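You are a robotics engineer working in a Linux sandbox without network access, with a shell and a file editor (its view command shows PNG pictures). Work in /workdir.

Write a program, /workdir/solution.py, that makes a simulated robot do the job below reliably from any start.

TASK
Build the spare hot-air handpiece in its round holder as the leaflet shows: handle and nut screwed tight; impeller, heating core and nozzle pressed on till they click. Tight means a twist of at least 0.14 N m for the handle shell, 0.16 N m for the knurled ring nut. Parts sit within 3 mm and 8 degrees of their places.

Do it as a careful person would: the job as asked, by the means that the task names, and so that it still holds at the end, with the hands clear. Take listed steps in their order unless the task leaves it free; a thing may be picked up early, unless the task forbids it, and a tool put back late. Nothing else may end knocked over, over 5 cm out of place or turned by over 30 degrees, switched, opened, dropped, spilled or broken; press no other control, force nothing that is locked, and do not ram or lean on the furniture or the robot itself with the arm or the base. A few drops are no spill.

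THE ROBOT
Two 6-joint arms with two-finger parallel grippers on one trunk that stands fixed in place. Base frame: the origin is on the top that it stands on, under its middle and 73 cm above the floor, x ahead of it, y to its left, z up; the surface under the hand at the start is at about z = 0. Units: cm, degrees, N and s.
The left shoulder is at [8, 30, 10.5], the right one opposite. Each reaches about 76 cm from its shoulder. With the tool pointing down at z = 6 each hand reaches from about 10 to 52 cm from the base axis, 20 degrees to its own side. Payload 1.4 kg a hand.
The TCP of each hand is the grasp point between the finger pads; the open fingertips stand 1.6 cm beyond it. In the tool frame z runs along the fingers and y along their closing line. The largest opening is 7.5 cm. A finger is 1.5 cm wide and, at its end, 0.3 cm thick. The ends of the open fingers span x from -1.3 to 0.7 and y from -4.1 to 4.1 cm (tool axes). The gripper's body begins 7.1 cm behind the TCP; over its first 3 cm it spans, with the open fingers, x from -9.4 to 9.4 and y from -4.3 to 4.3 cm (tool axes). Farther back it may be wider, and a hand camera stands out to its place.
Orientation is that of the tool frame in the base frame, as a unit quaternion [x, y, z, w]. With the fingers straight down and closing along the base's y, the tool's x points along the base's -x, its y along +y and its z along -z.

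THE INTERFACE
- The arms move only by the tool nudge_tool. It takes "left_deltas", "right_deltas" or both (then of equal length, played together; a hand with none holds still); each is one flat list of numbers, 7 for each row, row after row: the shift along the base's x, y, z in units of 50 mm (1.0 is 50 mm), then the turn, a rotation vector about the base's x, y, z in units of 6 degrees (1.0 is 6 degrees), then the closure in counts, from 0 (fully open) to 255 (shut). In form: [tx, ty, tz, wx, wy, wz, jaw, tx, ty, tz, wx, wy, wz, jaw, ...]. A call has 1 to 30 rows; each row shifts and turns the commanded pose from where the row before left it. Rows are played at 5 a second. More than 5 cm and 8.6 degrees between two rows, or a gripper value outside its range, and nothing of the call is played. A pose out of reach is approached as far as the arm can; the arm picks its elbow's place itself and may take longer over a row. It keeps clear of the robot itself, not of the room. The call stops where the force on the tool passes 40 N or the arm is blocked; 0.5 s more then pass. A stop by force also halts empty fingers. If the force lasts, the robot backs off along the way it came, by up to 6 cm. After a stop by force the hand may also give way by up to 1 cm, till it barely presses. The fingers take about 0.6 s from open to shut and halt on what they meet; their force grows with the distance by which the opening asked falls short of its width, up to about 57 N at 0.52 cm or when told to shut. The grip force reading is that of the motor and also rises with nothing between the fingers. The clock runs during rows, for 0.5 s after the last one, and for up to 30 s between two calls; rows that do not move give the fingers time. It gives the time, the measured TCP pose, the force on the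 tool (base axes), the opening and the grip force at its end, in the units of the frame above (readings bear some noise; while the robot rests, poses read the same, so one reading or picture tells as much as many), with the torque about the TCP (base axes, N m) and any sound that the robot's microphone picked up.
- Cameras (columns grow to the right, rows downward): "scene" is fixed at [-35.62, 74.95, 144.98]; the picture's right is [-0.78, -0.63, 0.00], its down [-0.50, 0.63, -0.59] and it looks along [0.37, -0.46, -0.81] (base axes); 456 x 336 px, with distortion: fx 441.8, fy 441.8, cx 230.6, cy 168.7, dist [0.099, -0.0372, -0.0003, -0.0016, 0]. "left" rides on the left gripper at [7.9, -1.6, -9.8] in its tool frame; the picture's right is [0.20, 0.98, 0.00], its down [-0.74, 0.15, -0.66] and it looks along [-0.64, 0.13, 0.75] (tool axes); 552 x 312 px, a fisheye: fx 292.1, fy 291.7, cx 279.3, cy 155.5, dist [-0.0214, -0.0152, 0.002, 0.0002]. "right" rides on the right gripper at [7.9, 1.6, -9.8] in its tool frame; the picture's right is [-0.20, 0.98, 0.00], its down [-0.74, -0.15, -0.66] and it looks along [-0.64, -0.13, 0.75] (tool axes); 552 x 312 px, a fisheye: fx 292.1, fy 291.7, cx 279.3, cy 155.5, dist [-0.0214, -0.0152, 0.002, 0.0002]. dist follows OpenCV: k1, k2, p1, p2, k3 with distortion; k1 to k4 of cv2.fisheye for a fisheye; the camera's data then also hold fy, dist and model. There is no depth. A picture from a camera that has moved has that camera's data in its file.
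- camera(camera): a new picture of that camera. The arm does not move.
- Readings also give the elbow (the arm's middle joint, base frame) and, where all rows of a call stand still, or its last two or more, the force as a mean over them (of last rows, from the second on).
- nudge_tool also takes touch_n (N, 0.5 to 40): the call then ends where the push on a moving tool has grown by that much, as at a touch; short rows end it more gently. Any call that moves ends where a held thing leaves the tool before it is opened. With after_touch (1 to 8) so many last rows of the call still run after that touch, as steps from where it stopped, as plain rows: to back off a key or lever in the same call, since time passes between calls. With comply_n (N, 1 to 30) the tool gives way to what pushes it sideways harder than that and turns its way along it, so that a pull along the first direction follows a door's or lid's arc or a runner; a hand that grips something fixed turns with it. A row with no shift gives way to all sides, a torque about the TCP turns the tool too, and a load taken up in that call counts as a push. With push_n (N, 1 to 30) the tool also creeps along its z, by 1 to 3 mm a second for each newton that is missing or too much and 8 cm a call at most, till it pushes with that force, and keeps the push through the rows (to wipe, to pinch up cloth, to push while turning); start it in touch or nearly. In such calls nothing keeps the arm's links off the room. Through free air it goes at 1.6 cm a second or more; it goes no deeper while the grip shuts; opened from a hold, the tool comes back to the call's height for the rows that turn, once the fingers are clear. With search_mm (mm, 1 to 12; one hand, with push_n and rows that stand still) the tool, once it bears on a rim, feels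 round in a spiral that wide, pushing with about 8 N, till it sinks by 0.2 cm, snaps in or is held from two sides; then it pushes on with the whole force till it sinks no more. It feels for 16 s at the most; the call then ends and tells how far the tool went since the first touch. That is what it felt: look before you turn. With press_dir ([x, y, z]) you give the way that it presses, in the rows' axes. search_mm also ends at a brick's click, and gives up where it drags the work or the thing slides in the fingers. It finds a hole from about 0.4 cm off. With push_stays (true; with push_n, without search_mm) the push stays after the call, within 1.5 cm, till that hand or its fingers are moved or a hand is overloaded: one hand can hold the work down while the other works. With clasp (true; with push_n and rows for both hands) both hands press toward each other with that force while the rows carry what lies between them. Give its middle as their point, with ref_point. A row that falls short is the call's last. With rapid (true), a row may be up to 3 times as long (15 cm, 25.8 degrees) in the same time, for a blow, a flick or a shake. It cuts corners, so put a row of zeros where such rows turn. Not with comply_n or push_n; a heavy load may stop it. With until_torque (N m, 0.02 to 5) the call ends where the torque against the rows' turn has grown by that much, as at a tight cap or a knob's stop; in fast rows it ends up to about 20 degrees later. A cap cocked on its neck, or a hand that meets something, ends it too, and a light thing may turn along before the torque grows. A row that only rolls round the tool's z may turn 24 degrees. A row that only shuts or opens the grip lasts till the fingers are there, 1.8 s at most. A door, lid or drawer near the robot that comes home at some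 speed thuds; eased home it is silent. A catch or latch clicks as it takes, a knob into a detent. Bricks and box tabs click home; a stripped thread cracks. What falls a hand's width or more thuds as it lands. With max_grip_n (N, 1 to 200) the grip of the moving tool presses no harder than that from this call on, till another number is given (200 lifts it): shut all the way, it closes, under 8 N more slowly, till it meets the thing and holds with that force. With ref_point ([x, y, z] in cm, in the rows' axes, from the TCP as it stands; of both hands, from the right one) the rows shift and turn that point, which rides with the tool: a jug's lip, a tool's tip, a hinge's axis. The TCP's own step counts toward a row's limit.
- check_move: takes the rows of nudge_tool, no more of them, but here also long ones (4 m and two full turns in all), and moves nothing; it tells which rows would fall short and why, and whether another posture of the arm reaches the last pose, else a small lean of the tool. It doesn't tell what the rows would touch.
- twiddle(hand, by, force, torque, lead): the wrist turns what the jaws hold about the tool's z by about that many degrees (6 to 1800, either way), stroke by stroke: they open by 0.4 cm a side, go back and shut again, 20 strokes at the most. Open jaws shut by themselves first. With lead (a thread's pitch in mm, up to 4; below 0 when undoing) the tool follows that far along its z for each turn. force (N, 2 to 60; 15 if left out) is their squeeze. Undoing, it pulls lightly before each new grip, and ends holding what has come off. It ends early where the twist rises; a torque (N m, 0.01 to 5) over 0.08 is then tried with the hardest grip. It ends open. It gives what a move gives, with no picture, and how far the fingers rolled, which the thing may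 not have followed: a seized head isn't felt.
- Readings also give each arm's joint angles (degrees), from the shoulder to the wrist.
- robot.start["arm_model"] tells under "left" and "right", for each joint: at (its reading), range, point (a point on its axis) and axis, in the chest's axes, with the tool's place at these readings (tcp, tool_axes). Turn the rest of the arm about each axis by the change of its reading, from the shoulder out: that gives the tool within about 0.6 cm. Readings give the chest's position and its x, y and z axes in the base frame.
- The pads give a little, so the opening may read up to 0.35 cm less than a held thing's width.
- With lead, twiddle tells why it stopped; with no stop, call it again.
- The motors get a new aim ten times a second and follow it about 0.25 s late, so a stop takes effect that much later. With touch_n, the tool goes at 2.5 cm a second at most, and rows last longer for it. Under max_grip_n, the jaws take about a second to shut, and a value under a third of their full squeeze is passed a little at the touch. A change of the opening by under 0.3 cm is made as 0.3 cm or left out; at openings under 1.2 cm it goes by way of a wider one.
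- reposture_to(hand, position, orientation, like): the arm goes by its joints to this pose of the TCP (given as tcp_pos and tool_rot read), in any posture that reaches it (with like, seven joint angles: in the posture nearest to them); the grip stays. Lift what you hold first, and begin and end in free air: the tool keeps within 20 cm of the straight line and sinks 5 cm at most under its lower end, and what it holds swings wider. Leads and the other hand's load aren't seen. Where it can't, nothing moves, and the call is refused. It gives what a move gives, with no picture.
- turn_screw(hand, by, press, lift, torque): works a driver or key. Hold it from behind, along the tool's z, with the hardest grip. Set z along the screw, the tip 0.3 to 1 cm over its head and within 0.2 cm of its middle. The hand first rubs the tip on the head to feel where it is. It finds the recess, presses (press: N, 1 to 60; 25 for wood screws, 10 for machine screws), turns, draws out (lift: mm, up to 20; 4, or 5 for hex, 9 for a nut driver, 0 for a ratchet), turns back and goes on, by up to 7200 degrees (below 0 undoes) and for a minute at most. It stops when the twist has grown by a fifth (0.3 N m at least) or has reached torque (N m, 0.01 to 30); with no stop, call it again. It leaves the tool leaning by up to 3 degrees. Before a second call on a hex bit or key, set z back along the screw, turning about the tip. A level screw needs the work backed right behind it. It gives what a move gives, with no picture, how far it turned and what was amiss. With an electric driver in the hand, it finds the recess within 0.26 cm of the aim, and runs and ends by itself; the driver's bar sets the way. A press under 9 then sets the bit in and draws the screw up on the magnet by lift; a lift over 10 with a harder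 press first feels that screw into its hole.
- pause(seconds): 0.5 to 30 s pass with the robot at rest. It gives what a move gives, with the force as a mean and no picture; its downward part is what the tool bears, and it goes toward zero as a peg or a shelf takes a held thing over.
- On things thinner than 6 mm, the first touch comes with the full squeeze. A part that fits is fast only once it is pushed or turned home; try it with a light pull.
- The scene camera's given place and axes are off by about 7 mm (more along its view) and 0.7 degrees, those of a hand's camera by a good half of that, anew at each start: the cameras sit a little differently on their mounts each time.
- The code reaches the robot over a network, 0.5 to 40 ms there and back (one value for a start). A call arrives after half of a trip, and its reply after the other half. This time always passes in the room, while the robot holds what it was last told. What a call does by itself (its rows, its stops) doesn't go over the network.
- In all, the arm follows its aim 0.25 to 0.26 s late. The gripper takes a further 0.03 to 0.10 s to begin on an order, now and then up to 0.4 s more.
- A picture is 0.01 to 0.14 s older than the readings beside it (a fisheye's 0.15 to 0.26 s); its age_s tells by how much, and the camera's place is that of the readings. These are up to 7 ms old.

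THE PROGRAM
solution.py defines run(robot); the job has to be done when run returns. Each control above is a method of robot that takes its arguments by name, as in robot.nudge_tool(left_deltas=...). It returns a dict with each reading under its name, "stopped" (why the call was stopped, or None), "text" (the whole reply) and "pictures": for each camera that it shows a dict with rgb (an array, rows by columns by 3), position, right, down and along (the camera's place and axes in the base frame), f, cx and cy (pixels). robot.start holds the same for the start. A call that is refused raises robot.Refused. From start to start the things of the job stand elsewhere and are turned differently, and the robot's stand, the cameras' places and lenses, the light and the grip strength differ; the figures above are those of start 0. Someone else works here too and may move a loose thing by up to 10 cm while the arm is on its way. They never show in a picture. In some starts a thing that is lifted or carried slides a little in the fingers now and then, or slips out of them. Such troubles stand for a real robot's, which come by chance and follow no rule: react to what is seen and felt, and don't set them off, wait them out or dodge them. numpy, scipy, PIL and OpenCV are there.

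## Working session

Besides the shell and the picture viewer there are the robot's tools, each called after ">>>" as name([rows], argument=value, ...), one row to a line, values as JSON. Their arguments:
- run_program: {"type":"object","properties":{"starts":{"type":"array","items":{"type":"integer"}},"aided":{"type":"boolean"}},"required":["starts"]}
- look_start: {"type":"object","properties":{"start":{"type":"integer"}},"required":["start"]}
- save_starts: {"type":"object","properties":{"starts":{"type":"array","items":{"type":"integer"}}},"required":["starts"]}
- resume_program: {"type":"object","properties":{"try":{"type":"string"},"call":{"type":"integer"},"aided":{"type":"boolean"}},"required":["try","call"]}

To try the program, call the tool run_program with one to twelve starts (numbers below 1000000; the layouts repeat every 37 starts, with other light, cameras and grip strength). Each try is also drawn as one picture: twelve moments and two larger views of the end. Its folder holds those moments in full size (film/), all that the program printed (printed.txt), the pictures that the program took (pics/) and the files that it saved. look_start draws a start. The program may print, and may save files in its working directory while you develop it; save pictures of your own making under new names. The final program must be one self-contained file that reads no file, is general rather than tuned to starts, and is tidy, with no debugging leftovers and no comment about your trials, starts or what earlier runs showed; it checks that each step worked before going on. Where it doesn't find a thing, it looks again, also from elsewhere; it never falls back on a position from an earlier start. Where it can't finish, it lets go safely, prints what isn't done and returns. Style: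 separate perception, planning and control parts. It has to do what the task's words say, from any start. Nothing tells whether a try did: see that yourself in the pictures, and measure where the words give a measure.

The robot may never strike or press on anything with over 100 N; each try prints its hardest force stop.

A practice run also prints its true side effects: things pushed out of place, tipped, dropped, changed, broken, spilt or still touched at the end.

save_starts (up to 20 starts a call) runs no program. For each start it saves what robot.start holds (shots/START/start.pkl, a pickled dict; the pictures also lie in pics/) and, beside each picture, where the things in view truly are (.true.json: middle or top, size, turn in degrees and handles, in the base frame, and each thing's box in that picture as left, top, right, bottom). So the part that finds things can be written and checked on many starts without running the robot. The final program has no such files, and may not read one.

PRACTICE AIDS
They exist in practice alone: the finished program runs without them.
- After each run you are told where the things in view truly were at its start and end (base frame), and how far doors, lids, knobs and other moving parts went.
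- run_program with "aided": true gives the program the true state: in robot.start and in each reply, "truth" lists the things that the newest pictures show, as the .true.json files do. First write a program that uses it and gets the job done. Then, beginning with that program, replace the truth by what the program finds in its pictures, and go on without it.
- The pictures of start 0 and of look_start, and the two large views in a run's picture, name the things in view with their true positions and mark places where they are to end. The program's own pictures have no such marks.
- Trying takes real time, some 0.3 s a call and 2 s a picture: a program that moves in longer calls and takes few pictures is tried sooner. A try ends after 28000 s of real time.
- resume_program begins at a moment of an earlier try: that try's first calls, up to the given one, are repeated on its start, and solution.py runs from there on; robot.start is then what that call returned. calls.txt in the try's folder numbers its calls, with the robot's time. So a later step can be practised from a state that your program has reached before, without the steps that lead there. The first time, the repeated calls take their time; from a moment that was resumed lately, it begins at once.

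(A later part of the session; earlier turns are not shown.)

```bash
cd /workdir; cat src/f_job.py
```

```text
class Scout:
    """Moves the arms through free air, and keeps the world up to date from their pictures."""

    def __init__(self, robot):
        self.rig, self.world = Rig(robot), World()
        self.arms, self.furniture = self.rig.arms, ROBOT_BLOCKS
        self.missing = {}  # the parts that are lost from sight, each with the place where it was last, if there is one

    def note(self, *words): pass  #DEV

    def room_round(self, arm):
        """The function that gives the room round an arm, and round its load, in any postures."""
        other = self.rig.other(arm)
        spheres = arm_spheres(other.calibration, other.q)
        load = None if arm.held is None else to_world(inverse(arm.grip), arm.held.shape.skin())
        return lambda q: room_for(self.world, arm.calibration, q, arm.gap, spheres, load)

    def travel(self, arm, goals):
        """Takes the arm to the first of these postures to which there is a free route. Gives its number."""
        for number, goal in enumerate(np.atleast_2d(goals)[:4]):
            corners = plan_route(self.room_round(arm), arm.calibration, arm.q, goal)
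            if corners is not None:
                arm.follow(corners)
                return number
        raise Setback(f"there is no free way for the {arm.side} arm")

    def park(self, arm, clear_of=None):
        """Takes an arm out of the way, also of a posture that the other arm is going to have."""
        goals = parking(arm.calibration)
        room = self.room_round(arm)(goals)
        if clear_of is not None:
            spheres = arm_spheres(self.rig.other(arm).calibration, clear_of)
            room = np.minimum(room, arms_apart(arm_spheres(arm.calibration, goals), spheres) - 3)
        goals = goals[np.argsort(-np.minimum(room, 3), kind="stable")]
        if np.abs(arm.q - goals[0]).max() > 3 * DEG:
            self.travel(arm, goals)

    def look_round(self):
        """Pictures of the whole bench."""
        pictures = []
        for arm in self.arms.values():
            self.park(self.rig.other(arm))
            postures = sweep(arm.side)
            for posture in postures[self.room_round(arm)(postures) > 1.5]:
                with contextlib.suppress(Setback):
                    self.travel(arm, posture)
                    pictures.append(self.rig.picture(arm))
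        return pictures

    def look_at(self, target, ranges, count):
        """Pictures of a place from different sides."""
        pictures = []
        for arm in sorted(self.arms.values(), key=lambda arm: np.linalg.norm(arm.chain.base - target)):
            with contextlib.suppress(Setback):
                while len(pictures) < count:
                    other = self.rig.other(arm)
                    self.park(other)
                    self.travel(arm, plan_view(self.world, arm.calibration, arm.q, arm.gap, target,
                                               arm_spheres(other.calibration, other.q), ranges,
                                               [target - picture.eye for picture in pictures]))
                    pictures.append(self.rig.picture(arm))
        return pictures

    def watch(self, arm, tools, target):
        """Brings the other hand's camera to where it sees the target from the side while the arm works there."""
        watcher = self.rig.other(arm)
        spheres = np.vstack([arm_spheres(arm.calibration, arm.calibration.solve(tool)) for tool in tools])
        eye = (tools[0] @ arm.calibration.mount)[:3, 3]
        self.travel(watcher, plan_view(self.world, watcher.calibration, watcher.q, watcher.gap, target, spheres, FROM_THE_SIDE,
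                                       [(target - eye) * (1, 1, 0)], [(tools[0], arm.gap, arm.side)]))

    def survey(self):
        """Looks the bench over, calibrates the arms on what they see, and finds the holder and the parts."""
        self.world.fixtures = ROBOT_BLOCKS + keep_out(0, 90, 13.5, 34)
        for arm in self.arms.values():
            arm.slide(raised(arm.calibration, arm.tool), 3)
        pictures = self.look_round()
        calibrate_roughly(pictures)
        calibrate_on_landmarks(pictures, *BENCH)
        found = find_parts(pictures, list(SHAPES), [], *BENCH)
        adjust(pictures, list(found.values()), widths=(2, 1.5, 1, 1), calibrate=True, play=1.5)
        if "holder" not in found:
            raise Setback("the holder was not found")
        holder = self.world.built["holder"] = found.pop("holder")
        self.world.loose, self.missing = found, {step.name: None for step in STEPS if step.name not in found}
        self.furniture = ROBOT_BLOCKS + find_leaflets(pictures, holder) + find_trays(Chart(pictures, *self.workplace))
        self.world.fixtures = self.furniture + neighbours(self.world)
        self.note("survey", pictures)  #DEV

    @property
    def workplace(self):
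        """The corners of the piece of the bench on which the parts can be."""
        return np.c_[BENCH[:, 0], self.world.built["holder"].foot[1] + np.array([-47, 50])]

    def review(self, pictures):
        """Checks the loose parts that new pictures show well. Those that are not where they were become missing."""
        for body in list(self.world.loose.values()):
            views = [view for view in best_views(pictures, body, 4) if np.linalg.norm(view.eye - body.middle) < 38]
            if views and follow_part(views, body, [other for other in self.world.bodies if other is not body])[1] < 0.2:
                self.note("gone", body, views)  #DEV
                self.lose(body.name, body.middle)

    def lose(self, name, place):
        self.world.loose.pop(name, None)
        self.missing[name] = place

    def search(self, pictures, low, high):
        """Searches a piece of the bench for all missing parts."""
        adjust(pictures, [], self.world.bodies, (3, 2, 1.5), play=1.5)
        self.review(pictures)
        for name, body in find_parts(pictures, list(self.missing), self.world.bodies, low, high).items():
            self.world.loose[name] = body
            del self.missing[name]
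            self.note("found", body, pictures)  #DEV
        self.world.fixtures = self.furniture + neighbours(self.world)

    def look_for(self, name):
        """Looks for a missing part round the place where it was last, and then all over the bench."""
        place = self.missing[name]
        if place is not None:
            self.missing[name], place, shape = None, place * (1, 1, 0), SHAPES[name]
            self.world.fixtures.append(Block(make_pose(place), (11, 11, max(shape.height, 2 * shape.radius))))
            pictures = self.look_at(place, FROM_ABOVE, 3)
            self.world.fixtures.pop()
            if pictures:
                self.search(pictures, place[:2] - 17, place[:2] + 17)
        if name in self.missing:
            self.search(self.look_round(), *self.workplace)


GRIP_FORCE = {"drum": 25, "motor": 25, "damper": 15, "impeller": 25, "handle": 40, "sleeve": 15, "trim": 20, "core": 30,
              "mica": 15, "barrel": 25, "insulator": 15, "nut": 25, "guard": 20, "nozzle": 30}
# The pads slip at about 0.4 N m under the screwing grip, which makes it a torque limiter.
SCREWING_GRIP, TIGHT_TORQUE, PRESSING_GRIP, HARDEST_PRESS = 25, 0.2, 50, 32
# Where to try next, relative to the place seen, when a part lands on a rim.
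PECKS = np.vstack([np.zeros((2, 3)), 0.1 * heading(np.arange(6) * 2.1 + np.arange(6) // 3), 0.2 * heading(np.arange(4) * 2.36)])
HEIGHT_TOLERANCE, ATTEMPTS = 0.2, 9


class Worker(Scout):
    """What the hands do with one part: take it, set it down, slide it on, press it, screw it."""

    def approach(self, arm, tool, gap, distance=BACK_OFF):
        """Brings the open hand to stand off from a grip, and takes a picture from there."""
        goal = arm.calibration.solve(backed_off(tool, distance))
        self.park(self.rig.other(arm), goal)
        self.travel(arm, goal)
        arm.open_to(gap)
        return self.rig.picture(arm)

    def close_in(self, arm, tool):
        """Slides the open fingers round a part."""
        arm.engaged = True
        arm.slide(backed_off(tool, 1.8), touch_n=10)
        arm.settle(backed_off(tool, 1.6), 0.15)
        arm.tare()
        arm.slide(backed_off(tool, 0.3), 0.5, touch_n=10)
        arm.settle(tool, 0.06)
        if np.linalg.norm(twist_between(arm.tool, tool)[:3]) > 0.35:
            raise Setback(f"the {arm.side} hand's fingers met something")

    def pinch(self, arm, name, force):
        arm.shut(force)
        if not -0.45 < arm.gap - width_of(name) < 0.2:
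            raise Setback(f"the fingers did not close on the {name}")

    def hold(self, arm, body, pose):
        """Notes that the hand holds a body, which the pads have centred from this pose in tool axes."""
        centred = make_pose(pose[:3, 3] * (1, 0, 1), swing(pose[:3, 2], unit(pose[:3, 2] * (1, 0, 1))) @ pose[:3, :3])
        arm.held, arm.grip = body, inverse(centred)

    def take(self, name, plan):
        """Takes a loose part from the bench, if it is still where the plan has it."""
        arm, planned = self.arms[plan.side], self.world.loose[name]
        picture = self.approach(arm, skewed(planned.pose @ plan.grip, plan.skew), plan.gap)
        body, worth = follow_part([picture], planned, [other for other in self.world.bodies if other is not planned])
        self.note("take", name, picture, body, twist_between(planned.pose, body.pose), worth)  #DEV
        if not worth > 0.25 or name == "drum" and stub_doubts([picture], body, body.pose[None]) > 0.25:
            self.lose(name, planned.middle)
        self.review([picture])
        if any(place is not None for place in self.missing.values()):
            raise Setback("a part is not where it was")
        self.world.loose[name] = body
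        if np.linalg.norm(body.middle - planned.middle) > 0.7:
            raise Setback(f"the {name} has shifted")
        seen = arm.tool @ inverse(picture.tool) @ body.pose
        try:
            self.close_in(arm, skewed(seen @ plan.grip, plan.skew))
            self.pinch(arm, name, GRIP_FORCE[name])
        except Setback:
            self.lose(name, body.middle)
            raise
        self.hold(arm, self.world.loose.pop(name), inverse(skewed(arm.tool, -plan.skew)) @ seen)
        self.note("gripped", arm.gap, width_of(name), twist_between(seen @ plan.grip, arm.tool))  #DEV
        arm.slide(shifted(arm.tool, 3.5 * EZ), 1.0)
        return arm

    def let_go(self, arm, name, distance=BACK_OFF, room=RELEASE_ROOM):
        self.withdraw(arm, open_gap(name, room), distance)

    def withdraw(self, arm, gap, distance):
        arm.held, arm.engaged = None, False
        arm.open_to(gap)
        reachable = [tool for share in (1, 0.7, 0.4) for tool in [backed_off(arm.tool, share * distance)]
                     if arm.chain.room(arm.calibration.solve(tool)) > DEG]
        arm.slide(reachable[0] if reachable else shifted(arm.tool, EZ), 1.0)

    def set_down(self, arm, tools):
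        """Sets the held part down on the bench, with the first of these tool poses that can be reached."""
        part, postures = arm.held, arm.calibration.solve(shifted(tools, 3.5 * EZ))
        self.park(self.rig.other(arm), postures[0])
        tool = tools[self.travel(arm, postures)]
        self.find_load(arm, [self.rig.picture(arm)], [])
        tool = shifted(tool, (0.1 - lowest_point(part.name, tool @ inverse(arm.grip))[2]) * EZ)
        arm.slide(shifted(tool, 0.6 * EZ), 0.8, touch_n=10)
        arm.settle(tool, 0.1)
        part.pose = settled(part.name, arm.load)
        self.world.loose[part.name] = on_bench(part, 0.45)
        self.let_go(arm, part.name, room=FINGER_ROOM)

    def find_load(self, arm, pictures, stack):
        """Finds how the held part sits in the hand, whose own picture is the first, and fits the stack with it."""
        own, part = pictures[0], arm.held
        part.pose = own.tool @ inverse(arm.grip)
        find_in_hand(pictures, part, own.tool, stack)
        part.expect([0.15, 0.03, 0.15], [0.7 * DEG, 3 * DEG, 0.7 * DEG], 2 * DEG if part.name == "drum" else 1e-3,
                    own.tool[:3, :3], own.tool[:3, 3], own)
        adjust(pictures, [part] + stack, [self.world.built["holder"], *self.world.loose.values()], (2, 1.5, 1, 1), play=2)
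        self.note("slid", twist_between(inverse(arm.grip), inverse(own.tool) @ part.pose))  #DEV
        arm.grip = inverse(part.pose) @ own.tool

    def measure(self, arm, step):
        """Finds the held part and the stack in both cameras. Gives the guide's pose as the arm's readings would have it."""
        pictures = [self.rig.picture(arm), self.rig.picture(self.rig.other(arm))]
        holder, *stack = self.world.built.values()
        arm.held.pose = arm.load
        for picture in pictures:
            register(picture, [holder] + stack, [arm.held])
        self.find_load(arm, pictures, stack)
        self.note("measure", step.name, pictures, arm.held, self.world.built[step.guide])  #DEV
        return arm.tool @ inverse(pictures[0].tool) @ self.world.built[step.guide].pose

    def aim(self, arm, step, guide, height):
        """The tool pose that has the held part's foot at this height on the guide's axis."""
        now = arm.load
        rotation = guide[:3, :3] if step.name == "drum" else swing(now[:3, 2], guide[:3, 2]) @ now[:3, :3]
        return make_pose(guide[:3, 3] + guide[:3, 2] * (height - guide[2, 3]) / guide[2, 2], rotation) @ arm.grip

    def hover(self, arm, step, guide, height, tolerance):
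        arm.settle(self.aim(arm, step, guide, height), tolerance, inverse(arm.grip)[:3, 3])

    def bring(self, arm, step, plan):
        """Carries the held part over the stack and lines it up just above its mouth. Gives the height to let it go at."""
        above = self.world.top + HOVER
        tools = [shifted(plan.goal, (h - step.rest) * EZ) @ arm.grip for h in (step.mouth + 0.4, above, step.rest)]
        self.park(self.rig.other(arm), arm.calibration.solve(tools[1]))
        self.travel(arm, arm.calibration.solve(tools[1]))
        self.watch(arm, tools + [backed_off(tools[2], BACK_OFF)], self.world.built["holder"].at(step.mouth + 0.2))
        guide = self.measure(arm, step)
        early = self.release_height(arm, step, plan.early)
        self.hover(arm, step, guide, above - 0.2, 0.1)
        arm.slide(self.aim(arm, step, guide, step.mouth + 0.6), 0.6, touch_n=8)
        self.hover(arm, step, guide, step.mouth + 0.4, 0.06)
        return early

    def release_height(self, arm, step, planned):
        tool = self.aim(arm, step, self.world.built[step.guide].pose, step.rest)
        early = release_height(self.world, arm.calibration, step, tool, planned)
        if early is None:
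            raise Setback(f"the {step.name} sits too badly in the hand")
        return early

    def descend(self, arm, step, guide, goal):
        """Lowers the held part along the guide until it is at the goal or meets resistance."""
        arm.tare()
        for _ in range(30):
            height = arm.load[2, 3]
            entering = height > step.mouth - 0.5
            if height < goal + 0.05 or arm.push > (1.5 if height < step.rest + 0.2 else 2.5 if entering else 5):
                break
            stride = 0.5 if entering or arm.push > 1.5 else 1.5
            if arm.slide(self.aim(arm, step, guide, max(height - stride, goal - 0.15)), 0.5, rests=1)["stopped"]:
                break
        self.note("   down", arm.load[2, 3], to_local(guide, arm.load[:3, 3])[:2] * 10, arm.push, arm.force)  #DEV
        arm.relax()

    def lower(self, arm, step, early):
        """Slides the held part home; where it lands on an edge, lifts it, looks again and tries a little to the side."""
        height = min(step.mouth, arm.load[2, 3])
        for peck in PECKS:
            guide = shifted(self.measure(arm, step), peck)
            self.hover(arm, step, guide, height + 0.25, 0.04)
            self.descend(arm, step, guide, step.rest + (early or -0.3))
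            height = arm.load[2, 3]
            if height < step.rest + early + 0.25:
                return
            self.hover(arm, step, guide, height + 0.4, 0.1)
        raise Setback(f"the {step.name} does not slide home")

    def regrip(self, arm, body, grip, distance):
        """Puts the open fingers round a part on the stack. Gives its pose as the arm's readings would have it."""
        picture = self.approach(arm, body.pose @ grip, open_gap(body.name, 0.55), distance)
        holder, *stack = self.world.built.values()
        register(picture, [holder] + stack)
        adjust([picture], stack, [holder], (2, 1.5, 1), play=2)
        self.note("take", body.name, picture, body, np.zeros(6), 0.0)  #DEV
        seen = arm.tool @ inverse(picture.tool) @ make_pose(body.foot, swing(body.axis, EZ) @ body.pose[:3, :3])
        self.close_in(arm, seen @ grip)
        return seen

    def reach_for(self, step):
        """Puts the open fingers round the step's part on the stack, with a stiff arm. Gives the arm and the part's pose."""
        body = self.world.built[step.name]
        cost, side, grip = plan_press(self.world, self.rig.calibrations, body)
        self.note("PRESS", cost, side, (body.pose @ grip)[:3, 2])  #DEV
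        if not np.isfinite(cost):
            raise Setback(f"no hand can reach the {step.name} on the stack")
        return self.arms[side], self.regrip(self.arms[side], body, grip, 3.5)

    def press(self, arm, step):
        """Presses the part between the fingers straight down, harder and harder. Tells whether it clicked."""
        self.pinch(arm, step.name, PRESSING_GRIP)
        arm.tare()
        start = arm.tool
        for _ in range(HARDEST_PRESS // 3):
            sunk = start[2, 3] - arm.tool[2, 3]
            if self.rig.clicked or sunk > step.rest - step.seat + 1.5:
                break
            drift = arm.calibration.solve(shifted(start, -sunk * EZ)) - arm.calibration.solve(arm.tool)
            if arm.play([arm.motors + 0.7 * drift] * 2, rests=2, lead=arm.lead + arm.lead_for(3))["stopped"]:
                break
            self.note("   press", twist_between(start, arm.tool), arm.push, arm.force)  #DEV
        arm.relax()
        return self.rig.clicked

    def stroke(self, arm, centre, angle):
        """Turns the hand clockwise round the stack, pressing lightly if it grips. Gives the twist that it ends with."""
        arm.tare()
        arm.circle(centre, -angle, rests=3, lead=arm.lead + arm.lead_for(2 * (arm.jaw == 255)))
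        twist = arm.torque[2]
        self.note("   stroke", arm.torque, arm.force, arm.gap, arm.tool[2, 3])  #DEV
        arm.relax()
        return twist

    def screw(self, step):
        """Turns a part clockwise, stroke by stroke, until the pads slip on it. Gives the arm."""
        body = self.world.built[step.name]
        cost, side, grips = plan_strokes(self.world, self.rig.calibrations, body)
        self.note("STROKES", cost, side, len(grips), (body.pose @ grips[0])[:3, 2])  #DEV
        if not np.isfinite(cost):
            raise Setback(f"no hand can turn the {step.name}")
        arm, span, tight = self.arms[side], (len(grips) - 1) * 15 * DEG, 0
        seen = self.regrip(arm, body, grips[0], BACK_OFF)
        idle, travel = self.stroke(arm, seen[:3, 3], span), max(seen[2, 3] - step.seat, 0)
        for count in range(int(4 * 2 * np.pi / span)):
            start = shifted(seen, -min(0.2 * count * span / (2 * np.pi), travel, 0.3) * EZ) @ grips[0]
            arm.circle(seen[:3, 3], wrap(azimuth(start[:3, 1]) - azimuth(arm.tool[:3, 1])))
            arm.settle(start, 0.1)
            self.pinch(arm, step.name, SCREWING_GRIP)
            tight = (tight + 1) * (self.stroke(arm, seen[:3, 3], span) - idle > TIGHT_TORQUE)
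            if tight == 2:
                self.let_go(arm, step.name)
                return arm
            arm.open_to(open_gap(step.name, 0.55))
        raise Setback(f"the {step.name} does not come tight")


class Job(Worker):
    """The steps of the leaflet in their order, each one checked, and tried in other ways until it has worked."""

    def __init__(self, robot):
        super().__init__(robot)
        self.generator, self.done = np.random.default_rng(0), []

    def run(self):
        try:
            self.survey()
            for step in STEPS:
                self.do(step)
                self.done.append(step.name)
                self.note("done", step)  #DEV
        except (Setback, self.rig.robot.Refused) as setback:
            print(f"Stopped, as {setback}. Not done:", ", ".join(step.name for step in STEPS[len(self.done):]))
        for arm in self.arms.values():
            with contextlib.suppress(Setback, self.rig.robot.Refused):
                self.free_hand(arm)
            with contextlib.suppress(Setback, self.rig.robot.Refused):
                self.park(arm)

    def do(self, step):
        self.rig.clicked = False
        for attempt in range(ATTEMPTS):
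            try:
                if attempt:
                    self.recover()
                if step.name == "handle" and step.name not in self.world.built:
                    self.make_room(step)
                if step.name not in self.world.built:
                    self.put_on(step, self.generator if attempt > 1 else None)
                return self.finish(step)
            except Setback as setback:
                print(f"Trying again, as {setback}.")
                self.note("SETBACK", setback)  #DEV
        raise Setback(f"the {step.name} could not be fitted")

    def free_hand(self, arm):
        """Sets down what a hand holds, or opens it and takes it back from whatever it has met."""
        off_axis = np.inf if arm.held is None else np.linalg.norm((arm.load[:3, 3] - self.world.built["holder"].foot)[:2])
        if arm.slipped:
            name, arm.held, step = arm.held.name, None, STEPS[len(self.done)]
            if name == step.name and off_axis < 1:
                self.world.build(step, step.rest)
            else:
                self.lose(name, arm.load[:3, 3])
        if arm.held is not None:
            if off_axis < 2:
                arm.slide(shifted(arm.tool, max(self.world.top + HOVER - arm.load[2, 3], 0) * EZ), 0.6)
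            poses = plan_set_down(self.world, arm.calibration, arm.held.name, arm.grip)
            if len(poses) == 0:
                raise Setback(f"there is no place for the {arm.held.name}")
            self.set_down(arm, poses[:4] @ arm.grip)
        elif arm.engaged:
            self.withdraw(arm, arm.opening, 3.5)

    def recover(self):
        """Frees the hands after a setback, and finds out where the parts are."""
        for arm in self.arms.values():
            self.free_hand(arm)
        for name in [name for name, place in self.missing.items() if place is not None]:
            if name in self.missing:
                self.look_for(name)

    def shift_aside(self, name):
        plan = Transfers(self.world, self.rig.calibrations, name).aside()
        self.note("ASIDE", name, plan.cost)  #DEV
        if np.isfinite(plan.cost):
            self.set_down(self.take(name, plan), (plan.goal @ plan.grip)[None])

    def make_room(self, step):
        """Moves those parts away from the holder that no hand could take once the stack has grown."""
        for later in STEPS[STEPS.index(step) + 1:]:
            body = self.world.loose.get(later.name)
            if body is not None and np.linalg.norm(body.middle - self.world.built["holder"].foot) < 13:
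                if Transfers(world_at(self.world, later), self.rig.calibrations, later.name).to_stack(later).cost > 2 * RELAY_COST + 4:
                    self.shift_aside(later.name)

    def put_on(self, step, generator):
        """Takes the step's part, by way of the bench if it needs another grip, and slides it on its guide."""
        if step.name in self.missing:
            self.look_for(step.name)
        for _ in range(4):
            if step.name in self.missing:
                raise Setback(f"the {step.name} was not found")
            plan = Transfers(self.world, self.rig.calibrations, step.name, generator).to_stack(step)
            self.note("PLAN", step.name, plan)  #DEV
            if not np.isfinite(plan.cost):
                self.clear_round(step.name)
            elif plan.early is None:
                self.set_down(self.take(step.name, plan), (plan.goal @ plan.grip)[None])
            else:
                arm = self.take(step.name, plan)
                return self.slide_on(arm, step, self.bring(arm, step, plan))
        raise Setback(f"there is no way to bring the {step.name} to the stack")

    def clear_round(self, name):
        """Moves a part that is hemmed in, or else one of its nearest neighbours."""
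        place = self.world.loose[name].middle
        for body in sorted(self.world.loose.values(), key=lambda body: body.distance(place))[:3]:
            self.shift_aside(body.name)
            if self.world.loose[body.name] is not body:
                return

    def slide_on(self, arm, step, early):
        """Lowers the held part to its rest, presses it home if this grip allows, and lets go."""
        for _ in range(3):
            self.lower(arm, step, early)
            if step.finish != "click" or early or stays_put(step) and press_cost(arm.calibration, arm.tool) > REGRIP_COST + 1:
                break
            if self.press(arm, step) or stays_put(step):
                break
            arm.slide(shifted(arm.tool, (step.mouth + 0.6 - arm.load[2, 3]) * EZ), 0.6)
        else:
            raise Setback(f"the {step.name} did not click")
        self.world.build(step, step.seat if self.rig.clicked else step.rest)
        self.let_go(arm, step.name)

    def height_on_stack(self, step, expected):
        """How high the step's part sits. If the cameras do not confirm what is expected, one looks from elsewhere."""
        pictures = [self.rig.picture(arm) for arm in self.arms.values()]
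        for again in (False, True):
            part = self.world.build(step, expected)
            if again:
                pictures = self.look_at(part.middle, FROM_THE_SIDE, 3) or pictures
            worth = find_on_stack(pictures, part, [body for body in self.world.built.values() if body is not part],
                                  np.arange(step.seat - 0.3, step.mouth + 0.3, 0.05))
            self.note("HEIGHT", step.name, pictures, part, expected, worth)  #DEV
            if worth > 0.33 and abs(part.foot[2] - expected) < HEIGHT_TOLERANCE:
                return self.world.build(step, expected).foot[2]
        if not worth > 0.22:
            self.lose(step.name, self.world.built.pop(step.name).middle)
            raise Setback(f"the {step.name} is not on the stack")
        return part.foot[2]

    def finish(self, step):
        """Checks that the part has come to its rest, then presses or screws it home, and checks that too."""
        clicked = step.finish == "click" and self.rig.clicked
        if self.height_on_stack(step, step.seat if clicked else step.rest) > step.rest + HEIGHT_TOLERANCE and not clicked:
            arm, seen = self.reach_for(step)
            self.pinch(arm, step.name, GRIP_FORCE[step.name])
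            self.hold(arm, self.world.built.pop(step.name), inverse(arm.tool) @ seen)
            self.watch(arm, [arm.tool, self.aim(arm, step, seen, step.rest)], seen[:3, 3])
            self.slide_on(arm, step, self.release_height(arm, step, 0))
            raise Setback(f"the {step.name} had stuck")
        if step.finish == "click" and not clicked:
            arm, _ = self.reach_for(step)
            clicked = self.press(arm, step)
            self.let_go(arm, step.name, 3.5)
            if not clicked:
                raise Setback(f"the {step.name} did not click")
        elif step.finish == "screw":
            arm = self.screw(step)
            self.watch(arm, [arm.tool], self.world.built[step.name].foot)
            if self.height_on_stack(step, step.seat) > step.seat + HEIGHT_TOLERANCE:
                raise Setback(f"the {step.name} is not home")
        self.world.build(step, step.seat)


def run(robot):
    Job(robot).run()
```

```bash
cd /workdir; cat src/c_search.py; cat src/e_control.py
```

```text
def features_of(picture):
    """Distinctive spots, spread over the whole picture: their pixels and their descriptions."""
    grey = cv2.cvtColor((255 * (picture.rgb / 255) ** 0.6).astype(np.uint8), cv2.COLOR_RGB2GRAY)
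    spots, codes = cv2.SIFT_create(contrastThreshold=0.003, edgeThreshold=7).detectAndCompute(grey, None)
    pixels, strength = np.array([spot.pt for spot in spots]), np.array([spot.response * spot.size for spot in spots])
    cell = (pixels // 40) @ (1, 100)
    keep = (((cell[:, None] == cell) & (strength[:, None] < strength)).sum(1) < 10) & (picture.sample(pixels, picture.clear) > 0.9)
    return pixels[keep], np.sqrt(codes[keep] / codes[keep].sum(1, keepdims=True))


def crossings(eyes, rays):
    """For pairs of rays: where they come nearest, their miss there as an angle, and how well they fix that point."""
    normal, base = np.cross(rays[..., 0, :], rays[..., 1, :]), eyes[..., 1, :] - eyes[..., 0, :]
    sine = np.linalg.norm(normal, axis=-1) + 1e-6
    depths = (np.cross(base[..., None, :], rays[..., ::-1, :]) * normal[..., None, :]).sum(-1) / sine[..., None] ** 2
    miss = (base * normal).sum(-1) / sine / np.maximum(depths.mean(-1), 10)
    return (eyes + depths[..., None] * rays).mean(-2), miss, sine * ((depths > 12) & (depths < 65)).all(-1)


def tie_rays(pictures):
    """Spots that two pictures share: the numbers of both pictures, and both rays in the cameras' axes."""
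    features, numbers, rays = [features_of(picture) for picture in pictures], [], []
    for pair in itertools.combinations(range(len(pictures)), 2):
        likeness = features[pair[0]][1] @ features[pair[1]][1].T
        best, (second, first) = likeness.argmax(1), np.partition(likeness, -2, axis=1)[:, -2:].T
        sure = np.flatnonzero((likeness.argmax(0)[best] == np.arange(len(best))) & (1 - first < 0.55 * (1 - second)))
        rays.append(np.stack([pictures[n].rays(features[n][0][spots]) @ pictures[n].pose[:3, :3]
                              for n, spots in zip(pair, (sure, best[sure]))], 1))
        numbers += [pair] * len(sure)
    return np.array(numbers), np.vstack(rays)


def calibrate_roughly(pictures):
    """A first calibration of both arms: rays to the same spot have to meet, and most of the low spots lie on the bench."""
    calibrations = list(dict.fromkeys(picture.calibration for picture in pictures))
    for calibration in calibrations:
        find_camera_seat([picture for picture in pictures if picture.calibration is calibration])
    numbers, rays = tie_rays(pictures)
    usual, spread = np.tile(Calibration.USUAL[:11], 2), np.tile(Calibration.SPREAD[:11], 2)

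    def meet(deviations, chosen=slice(None)):
        for calibration, values in zip(calibrations, np.split(usual + deviations * spread, 2)):
            calibration.values[:11] = values
        for picture in pictures:
            picture.refresh()
        cameras = np.array([picture.pose for picture in pictures])[numbers[chosen]]
        return crossings(cameras[..., :3, 3], (cameras[..., :3, :3] @ rays[chosen, ..., None])[..., 0])

    def residuals(deviations, chosen, on_bench, width):
        points, miss, sine = meet(deviations, chosen)
        return np.r_[np.arctan(miss / width), on_bench * np.arctan(points[:, 2] / (40 * width)), 2 * deviations]

    deviations = np.zeros(len(usual))
    for width in np.array([5, 2, 1, 0.5, 0.3]) * DEG:
        points, miss, sine = meet(deviations)
        chosen = (np.abs(miss) < 3 * width) & (sine > 0.2) & (points[:, 2] > -1 - 200 * width)
        on_bench = sine * (np.abs(points[:, 2]) < 0.4 + 70 * width) * (width < 1.5 * DEG)
        deviations = least_squares(residuals, deviations, max_nfev=6, args=(chosen, on_bench[chosen], width)).x
    meet(deviations)


class Chart:
    """A piece of the bench in level layers, each with the level edges (as doubled angles) that the pictures agree on."""

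    CELL, LAYER, LAYERS = 0.2, 0.4, 34

    def __init__(self, pictures, low, high):
        self.low, size = np.array(low, float), np.ceil(np.subtract(high, low) / self.CELL).astype(int)
        layers = np.zeros((self.LAYERS, size[1], size[0], 3), np.float32)
        for picture in pictures:
            height, below = picture.eye[2], picture.eye[:2]
            flat, pitch = self.laid_flat(picture)
            for layer, level in zip(layers, np.arange(0, height - 8, self.LAYER)):
                stretch = height / (height - level) / pitch
                offset = (self.low - below) * stretch + (len(flat) - 1) / 2
                layer += cv2.warpAffine(flat, np.c_[np.eye(2) * stretch * self.CELL, offset], tuple(size),
                                        flags=cv2.INTER_LINEAR | cv2.WARP_INVERSE_MAP)
        self.layers = [[layer[..., i] / (layer[..., 2] + 0.25) for i in (0, 1)] for layer in layers]

    @staticmethod
    def laid_flat(picture, reach=1.5, count=75, zoom=8):
        """The picture's edges as if it showed the bench alone, times a weight, and that weight; and the size of a pixel."""
        height = picture.eye[2]
        ticks = (np.arange(count) - (count - 1) / 2) * 2 * reach / count
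        offsets = np.dstack(np.meshgrid(ticks, ticks) + (-np.ones((count, count)),))
        pixels = cv2.resize(picture.project(picture.eye + offsets * height), None, fx=zoom, fy=zoom)
        nearness = cv2.resize(np.minimum(30 / height / np.linalg.norm(offsets, axis=2), 1.2) ** 3, None, fx=zoom, fy=zoom)
        weight = (picture.sample(pixels, picture.clear) * nearness)[..., None].astype(np.float32)
        return np.dstack([edge_field(picture.sample(pixels), 1.0) * weight, weight]), 2 * reach * height / count / zoom

    def response(self, points, tangents):
        """For each place on the chart, how well edges through these points lie on its edges when they are moved there."""
        total = np.zeros_like(self.layers[0][0])
        rows, columns = total.shape
        cells = np.round(points / (self.CELL, self.CELL, self.LAYER)).astype(int)
        for (dx, dy, level), angle in zip(cells, -double_angle(unit(tangents[:, :2])).astype(np.float32) / len(points)):
            target = total[max(-dy, 0):max(rows - dy, 0), max(-dx, 0):max(columns - dx, 0)][:rows - abs(dy), :columns - abs(dx)]
            for layer, share in zip(self.layers[min(max(level, 0), self.LAYERS - 1)], angle):
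                target += layer[max(dy, 0):, max(dx, 0):][:target.shape[0], :target.shape[1]] * share
        return total

    def peaks(self, poses, points, tangents, count):
        """The best places for edges (in a thing's own frame) in any of these poses: the responses and the moved poses."""
        responses = np.array([self.response(to_world(pose, points), tangents @ pose[:3, :3].T) for pose in poses])
        best = responses.max(0)
        rows, columns = np.nonzero((best >= cv2.dilate(best, np.ones((9, 9)))) & (best > 0.03))
        order = np.argsort(-best[rows, columns])[:count]
        rows, columns = rows[order], columns[order]
        places = np.c_[np.c_[columns, rows] * self.CELL + self.low, 0 * rows]
        return best[rows, columns], make_pose(places) @ poses[responses[:, rows, columns].argmax(0)]


@functools.lru_cache(None)
def template_of(name, tilt):
    """A part at rest in all headings that differ, and points and tangents on the level edges that show from above."""
    shape, pose = SHAPES[name], resting(name, tilt)
    eyes = to_local(pose, 30 * EZ + 12 * heading(np.arange(5) * 0.4 * np.pi))
    points, tangents = (np.vstack(column) for column in zip(*[shape.outline(eye, 0.3) for eye in eyes]))
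    level = np.flatnonzero(np.abs(tangents @ pose[2, :3]) < 0.5)
    level = level[(np.arange(90 if name == "holder" else 48) * 0.618034 % 1 * len(level)).astype(int)]
    headings = np.arange(0, 360, 10 if shape.height < 9 else 6) if np.sin(tilt) > 0.1 else range(0, 90, 5) if name == "holder" else [0]
    return make_pose(rotation=about(2, np.array(headings) * DEG)) @ pose, points[level], tangents[level]


def colours_at(pictures, points, others=()):
    """For sets of points, their colour in the pictures: log brightness, and the logs of red and blue against green."""
    total, weights = 0, 1e-6
    for picture in pictures:
        pixels = picture.project(points)
        weight = picture.sample(pixels, picture.clear) * np.linalg.norm(points - picture.eye, axis=2).clip(25) ** -3 * 3e4
        for other in others:
            hidden = other.shape.hides(to_local(other.pose, picture.eye), to_local(other.pose, points.reshape(-1, 3)))
            weight = weight * np.where(hidden, 0.01, 1).reshape(weight.shape)
        total = total + (np.log(picture.sample(pixels) + 8) * weight[..., None]).sum(1)
        weights = weights + weight.sum(1, keepdims=True)
    return total / weights @ np.array([[1 / 3, 1, 0], [1 / 3, -1, -1], [1 / 3, 0, 1]])


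COLOURS = {"holder": (5.0, 0.03, -0.02), "drum": (3.5, 0.1, -0.1), "motor": (4.75, 0.11, -0.16), "damper": (4.5, 0.23, -1.15),
           "impeller": (5.0, 0.04, -0.08), "handle": (3.85, 0.05, -0.05), "sleeve": (4.0, -0.37, 0.39),
           "trim": (4.25, 0.88, -0.21), "core": (5.15, 0.06, -0.12), "mica": (4.05, 0.29, -0.51),
           "barrel": (4.35, 0.15, -0.25), "insulator": (4.5, 0.32, -0.49), "nut": (3.85, 0.07, -0.11),
           "guard": (4.4, 0.11, -0.17), "nozzle": (4.2, 0.27, -0.73), "stub": (4.4, 0.62, -0.6)}


def off_colour(pictures, name, points, others=()):
    """A penalty for each set of points: nothing where the pictures show the thing's colour, up to 1 where they do not."""
    colour = np.array(COLOURS[name])
    spread = (0.3, 0.12, 0.12) + 0.15 * np.abs(colour) * (0, 1, 1)
    squares = (((colours_at(pictures, points, others) - colour) / spread) ** 2).sum(1)
    return squares / (squares + 16)


def rests_of(name):
    """The tilts at which a part can rest on the bench, each with a penalty if it only comes to lie so by a fall."""
    if name == "holder":
        return [(0, 0)]
    rests = [(0, 0), (lying_tilt(name), 0 if name in ("handle", "core", "nozzle") else 0.12)]
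    return rests + [(np.pi, 0.12)] * (name in ("drum", "motor", "impeller", "barrel", "nut"))


def on_bench(body, doubt=1.0):
    """Lets a body move as far as its rest on the bench allows; doubt is how far off its place may be."""
    spin, body.doubt = 5 * DEG if body.shape.block is not None else 1e-3, doubt
    if abs(body.axis[2]) > 0.9:
        return body.expect([doubt, doubt, 0.015], 0.1 * DEG, spin)
    return body.expect([doubt, doubt, 0.03], np.array([0.5, 0.5, 10]) * DEG, spin, pivot=body.middle)


def proposals(pictures, chart, name, rests, count):
    """The likeliest poses of a part on a chart, by edges and colour: (worth, penalty of that rest, pose), best first."""
    found = []
    for tilt, penalty in rests:
        responses, poses = chart.peaks(*template_of(name, tilt), 60 if tilt == 0 else 150)
        if len(poses):
            worths = responses - penalty - off_colour(pictures, name, to_world(poses, SHAPES[name].bulk[::2]))
            found += [(worth, penalty, pose) for worth, pose in zip(worths, poses)]
    return sorted(found, key=lambda proposal: -proposal[0])[:count]


def turned_right(pictures, body):
    """Gives the holder and the drum their headings: the slot is on the worker's side, and the stub is orange."""
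    if body.name == "holder":
        body.pose = min(body.pose @ SPINS[::6], key=lambda pose: pose[0, 0])
    elif body.name == "drum":
        poses = body.pose @ make_pose(rotation=about(2, np.arange(0, 360, 4) * DEG))
        doubts = stub_doubts(pictures, body, poses)
        body.pose = poses[sum(np.roll(doubts, k) / (2 + abs(k)) for k in range(-4, 5)).argmin()]
    return body


def stub_doubts(pictures, drum, poses):
    """For poses of the drum that differ in their spin: near 0 where the stub shows, 0.12 where it would be hidden, else more."""
    points = to_world(poses, box_corners(np.linspace(3, 4.1, 5), (-0.2, 0.2), STUB_HEIGHT + np.array([-0.2, 0.2])))
    middles, hidden = points.mean(1), True
    for picture in pictures:
        hidden &= (drum.shape.hides(to_local(drum.pose, picture.eye), to_local(drum.pose, middles))
                   | (picture.sample(picture.project(middles), picture.clear) < 0.5))
    return np.where(hidden, 0.12, off_colour(pictures, "stub", points, [drum])) + (middles[:, 2] < 0.3)


def best_views(pictures, body, count):
    """The pictures that show most of a body, from nearest."""
    points = to_world(body.pose, body.shape.bulk)
    worths = np.array([picture.sample(picture.project(points), picture.clear).mean() ** 2
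                       / max(np.linalg.norm(body.middle - picture.eye), 20) for picture in pictures])
    return [pictures[i] for i in np.argsort(-worths)[:count] if worths[i] > 0.002]


def evidence(pictures, body, others=(), by_colour=0.7):
    """How well the pictures bear a body out, by its outline and its colour: about 0.7 if it is there, under 0.3 if not."""
    outlines = outlines_of(pictures, [body], others)
    shares = [outline.count / outline.possible for outline in outlines]
    if sum(shares) < 0.3:
        return np.nan
    others = [other for other in others if other is not body]
    colour = off_colour(pictures, body.name, to_world(body.pose, body.shape.bulk)[None], others)[0]
    return np.average([outline.support() for outline in outlines], weights=shares) - by_colour * colour


def overlap(a, b):
    return (a.distance(to_world(b.pose, b.shape.bulk * (0.7, 0.7, 1))) < 0.15).mean() > 0.1 or np.linalg.norm(a.middle - b.middle) < 1.5


def find_parts(pictures, names, known, low, high):
    """Searches a piece of the bench for these parts, beside the known bodies. Gives those found, by name."""
    chart, candidates = Chart(pictures, low, high), []
    for name in names:
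        for _, penalty, pose in proposals(pictures, chart, name, rests_of(name), 4):
            body = on_bench(turned_right(pictures, Body(name, pose)))
            views = best_views(pictures, body, 6)
            adjust(views, [body], widths=(3, 2, 1.5, 1), play=0, others=known)
            candidates.append((np.nan_to_num(evidence(views, body, known)) - penalty, body))
    found = {}
    for worth, body in sorted(candidates, key=lambda candidate: -candidate[0]):
        if worth > 0.3 and body.name not in found and not any(overlap(other, body) for other in [*known, *found.values()]):
            found[body.name] = on_bench(body, 0.2)
    return found


def follow_part(pictures, expected, others):
    """Finds a loose part near where it is expected. Gives the part as it is found, and the evidence for it."""
    body, doubt = on_bench(Body(expected.name, expected.pose), expected.doubt), expected.doubt
    turns = about(2, np.array([0] if abs(body.axis[2]) > 0.9 else range(-3, 4)) * 8 * DEG * doubt)
    shifts = box_corners(*[np.linspace(-2.4, 2.4, 19) * doubt] * 2, [0])
    poses = (make_pose(body.middle + shifts[:, None], turns) @ make_pose(-body.middle) @ body.pose).reshape(-1, 4, 4)
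    best_pose(pictures, body, poses, 0.015 * np.linalg.norm(poses[:, :3, 3] - body.foot, axis=1) ** 2 / doubt ** 2, others)
    adjust(pictures, [body], widths=(2, 1.5, 1, 1), play=1.5, others=others)
    return on_bench(body, 0.25), evidence(pictures, body, others)


def find_on_stack(pictures, part, stack, heights):
    """Fits the stack, and on it a part at one of these heights. Gives the evidence for that part."""
    holder, *rest = stack
    for picture in pictures:
        register(picture, stack, [part])
    rises = heights - part.foot[2]
    best_pose(pictures, part, shifted(part.pose, rises[:, None] * part.axis), 0.04 * np.minimum(np.abs(rises), 1), rest)
    part.expect([0.04, 0.04, 0.3], 1 * DEG, 3 * DEG if part.name == "drum" else 1e-3, parent=part.parent)
    adjust(pictures, rest + [part], [holder], (2, 1.5, 1), play=2)
    return evidence(pictures, part, rest, 0.25)


def calibrate_on_landmarks(pictures, low, high):
    """Refines a rough calibration on the upright parts that are plainest to see."""
    chart, landmarks = Chart(pictures, low, high), []
    for name in SHAPES:
        landmarks += [on_bench(turned_right(pictures, Body(name, pose)))
                      for worth, _, pose in proposals(pictures, chart, name, [(0, 0)], 1) if worth > 0.3]
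    adjust(pictures, landmarks, widths=(5, 4, 3, 2, 1.5, 1), calibrate=True, play=1.5)
    return landmarks


def find_leaflets(pictures, holder):
    """The leaflets on their stands behind the holder and to its sides: where a sheet's width of paper begins."""
    xs, ys = holder.foot[0] + np.arange(0, 32, 0.5), holder.foot[1] + np.arange(-85, 60, 0.5)
    colours = colours_at(pictures, box_corners(xs, ys, [0])[:, None]).reshape(len(xs), len(ys), 3)
    white = colours_at(pictures, to_world(holder.pose, box_corners((-2.5, 0, 2.5), (-4.3, 4.3), [PLATE_TOP]))[None])[0]
    paper = np.clip(1.3 - np.linalg.norm((colours - white)[..., 1:], axis=2) / 0.25, 0, 1) * (colours[..., 0] > white[0] - 0.3)
    ticks, headings, responses = np.arange(-25, 25.1, 0.5), np.arange(-18, 18.1, 1.5) * DEG, []
    for rotation in about(2, headings):
        depth, side, _ = (box_corners(ticks, ticks, [0]) @ rotation).T.reshape(3, len(ticks), -1)
        sheet = (depth > 0) & (depth < 2) & (np.abs(side) < LEAFLET_HALF[1])
        round_it = (depth > -1.5) & (depth < 2) & (np.abs(side) < LEAFLET_HALF[1] + 3) & ~sheet
        responses.append(cv2.filter2D(paper, -1, sheet / sheet.sum() - round_it / round_it.sum()))
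    best, leaflets = np.max(responses, 0), []
    while best.max() > 0.4:
        i, j = np.unravel_index(best.argmax(), best.shape)
        rotation = about(2, headings[np.array(responses)[:, i, j].argmax()]) @ about(1, LEAFLET_LEAN)
        leaflets.append(Block(make_pose((xs[i], ys[j], 0), rotation) @ make_pose(LEAFLET_HALF * (1, 0, 1)), LEAFLET_HALF + (0.5, 1.2, 0.5)))
        best[:, np.abs(ys - ys[j]) < 38] = 0
    return leaflets


def find_trays(chart):
    """The scrap tray, if it is on the chart: the one thing of the neighbour's that stands among the parts."""
    corners = box_corners((-1, 1), (-1, 1), [2])[[0, 1, 3, 2]] * TRAY_HALF
    sides, share = np.roll(corners, -1, 0) - corners, np.linspace(0.15, 0.85, 12)[:, None, None]
    responses, poses = chart.peaks(make_pose(rotation=about(2, np.arange(0, 180, 5) * DEG)), np.vstack(corners + share * sides),
                                   np.tile(sides, (len(share), 1)), 1)
    return [Block(shifted(pose, TRAY_HALF * EZ), TRAY_HALF + 0.2) for pose in poses[responses > 0.4]]


# ======================================================================================================================
# Control: the arms, and the job done with them
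# ======================================================================================================================

class Setback(Exception):
    """A move or a step did not turn out as planned."""


class Arm:
    """One arm: its newest readings, and moves that aim at true poses."""

    BACKLASH = np.array([0.12, 0, 0, 0.05, 0.04, 0]) * DEG

    def __init__(self, rig, side):
        self.rig, self.side = rig, side
        chain = Chain(rig.robot.start["arm_model"][side], np.array([0, 0, rig.robot.start["chest position"][2]]))
        self.chain, self.calibration = chain, Calibration(chain, side)
        self.motors, self.command, self.free_lead, self.slack = None, None, None, np.zeros(6)
        self.jaw, self.opening = 0.0, OPEN_GAP
        self.held, self.grip, self.engaged = None, None, False  # engaged: the fingers are round a part, or on their way there

    def read(self, reply):
        rotation = Rotation.from_quat(reply[self.side + "_tool_rot"]).as_matrix()
        self.reading = make_pose(reply[self.side + "_tcp_pos"], rotation)
        self.passes(self.chain.solve(self.reading))
        self.gap = reply[self.side + "_finger_gap"]
        self.force, self.torque = (np.array(reply[self.side + key]) for key in ("_contact_force", "_wrist_torque"))

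    def passes(self, motors):
        """The joints trail their motors by the backlash, on the side that they came from."""
        if self.motors is not None:
            self.slack = np.clip(self.slack - (motors - self.motors), -self.BACKLASH, self.BACKLASH)
        self.motors = motors

    @property
    def q(self):
        return self.motors + self.slack

    @property
    def tool(self):
        return self.calibration.tool(self.q)

    @property
    def lead(self):
        """How far the command is ahead of the motors: the joints are springs, so this is what pushes."""
        return self.command - self.motors

    @property
    def load(self):
        """The pose of the held part."""
        return self.tool @ inverse(self.grip)

    @property
    def slipped(self):
        return self.held is not None and self.gap < width_of(self.held.name) - 0.6

    @property
    def push(self):
        """The force with which the fingertips press down, counted from the last tare."""
        return (self.lead - self.free_lead) @ self.chain.levers(self.motors, EZ) / self.chain.softness(self.motors, EZ)

    def tare(self):
        self.free_lead = self.lead

    def lead_for(self, push):
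        """The further lead that makes the fingertips press straight down with this force."""
        return push * self.chain.levers(self.motors, EZ) / self.chain.STIFFNESS

    def relax(self):
        """Takes off whatever push has built up since the last tare."""
        count = int(np.linalg.norm((self.lead - self.free_lead) * JOINT_LEVERS) / 1.5) + 1
        self.play([self.motors] * count, rests=1, lead=self.free_lead)

    def play(self, postures, rests=0, lead=None, **options):
        """Plays one row for each posture, then so many rows at rest. The lead stays, or changes evenly to a new one."""
        leads = np.linspace(self.lead, self.lead if lead is None else lead, len(postures) + 1)[1:]
        commands = np.vstack([self.command, np.reshape(postures, (-1, 6)) + leads])
        commands = np.vstack([commands] + [commands[-1]] * rests)
        poses = self.chain.tool(commands)
        twists = [twist_between(a, b) for a, b in zip(poses, poses[1:])]
        for first in range(0, len(twists), 30):
            rows = [float(x) for twist in twists[first:first + 30] for x in (*twist[:3] / 5, *twist[3:] / (6 * DEG), self.jaw)]
            for posture in postures[first:first + 30][:-1]:
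                self.passes(posture)
            reply = self.rig.call("nudge_tool", **{self.side + "_deltas": rows}, **options)
            self.command = self.motors if reply["stopped"] else commands[min(first + 30, len(twists))]
            if self.slipped:
                raise Setback(f"the {self.held.name} slipped out of the {self.side} hand")
            if reply["stopped"]:
                break
        return reply

    def follow(self, corners, speed=1.0):
        """Moves through these postures in free air, starting and ending gently."""
        dense = np.vstack([between(a, b, 0.3) for a, b in zip([self.motors] + list(corners[1:-1]), corners[1:])])
        tools = self.chain.tool(dense)
        turns = np.linalg.norm(tools[1:, :3, :3] - tools[:-1, :3, :3], axis=(1, 2)) / np.sqrt(2)
        steps = np.maximum(np.linalg.norm(np.diff(tools[:, :3, 3], axis=0), axis=1) / 4.0, turns / (7.5 * DEG))
        length = np.r_[0, np.cumsum(steps + 1e-6)] / speed
        count = int(length[-1]) + 3
        pace = np.minimum(np.minimum(np.arange(count), np.arange(count)[::-1]) + 1, 3)
        stations = np.cumsum(pace) / pace.sum() * length[-1]
        reply = self.play(np.stack([np.interp(stations, length, joint) for joint in dense.T], 1))
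        if reply["stopped"]:
            raise Setback(f"the {self.side} arm was stopped on its way: {reply['stopped']}")

    def trace(self, tools, **options):
        """Moves the tool through these true poses, one a row."""
        postures = self.calibration.solve(np.array(tools)) - self.calibration.solve(self.tool) + self.motors
        if self.chain.room(postures).min() < min(0.5 * DEG, self.chain.room(self.motors) - 0.5 * DEG):
            raise Setback(f"a pose is out of the {self.side} arm's reach")
        return self.play(postures, **options)

    def slide(self, tool, step=1.5, **options):
        """Moves the tool straight to a true pose, by at most step a row."""
        start = self.tool
        twist = twist_between(start, tool)
        count = int(max(np.linalg.norm(twist[:3]) / step, np.linalg.norm(twist[3:]) / (5 * DEG))) + 1
        return self.trace([nudged(start, twist * (i + 1) / count) for i in range(count)], **options)

    def circle(self, centre, angle, **options):
        """Takes the tool round an upright axis."""
        angles = np.linspace(0, angle, int(abs(angle) / (7 * DEG)) + 2)[1:]
        return self.trace(make_pose(centre, about(2, angles)) @ make_pose(-centre) @ self.tool, **options)

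    def settle(self, tool, tolerance=0.1, point=np.zeros(3), tries=8):
        """Corrects the pose until a point (tool axes) is within the tolerance of its place; height counts half."""
        lead = self.lead
        for _ in range(tries):
            now = self.tool
            miss = (to_world(tool, point) - to_world(now, point))[0] * (1, 1, 0.5)
            if np.linalg.norm(miss) < tolerance and np.linalg.norm(twist_between(now, tool)[3:]) < 0.5 * DEG + 4 * DEG * tolerance:
                return True
            if self.slide(tool)["stopped"] or way(lead, self.lead) > 1.5:
                break
        return False

    def open_to(self, gap):
        self.opening, self.jaw = gap, float(np.clip(255 * (1 - gap / OPEN_GAP), 0, 255))
        return self.play([], rests=2)

    def shut(self, force):
        self.jaw = 255.0
        return self.play([], rests=4, max_grip_n=force)


class Rig:
    """The robot: its two arms, their cameras, and the calls that reach it."""

    def __init__(self, robot):
        self.robot, self.clicked = robot, False
        self.arms = {side: Arm(self, side) for side in SIDES}
        for arm in self.arms.values():
            arm.read(robot.start)
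            arm.command = arm.motors
            arm.tare()
        self.calibrations = {side: arm.calibration for side, arm in self.arms.items()}

    def call(self, control, **arguments):
        reply = getattr(self.robot, control)(**arguments)
        for arm in self.arms.values():
            arm.read(reply)
        heard = " ".join(line for line in reply["text"].splitlines() if line.startswith("heard"))
        self.clicked |= "snap" in heard or "click" in heard
        return reply

    def other(self, arm):
        return self.arms[SIDES[arm.side == SIDES[0]]]

    def picture(self, arm):
        other = self.other(arm)
        data = self.robot.camera(camera=arm.side)["pictures"][arm.side]
        return Picture(data, arm.calibration, arm.gap, arm.slack, (other.calibration, other.q, other.gap))
```

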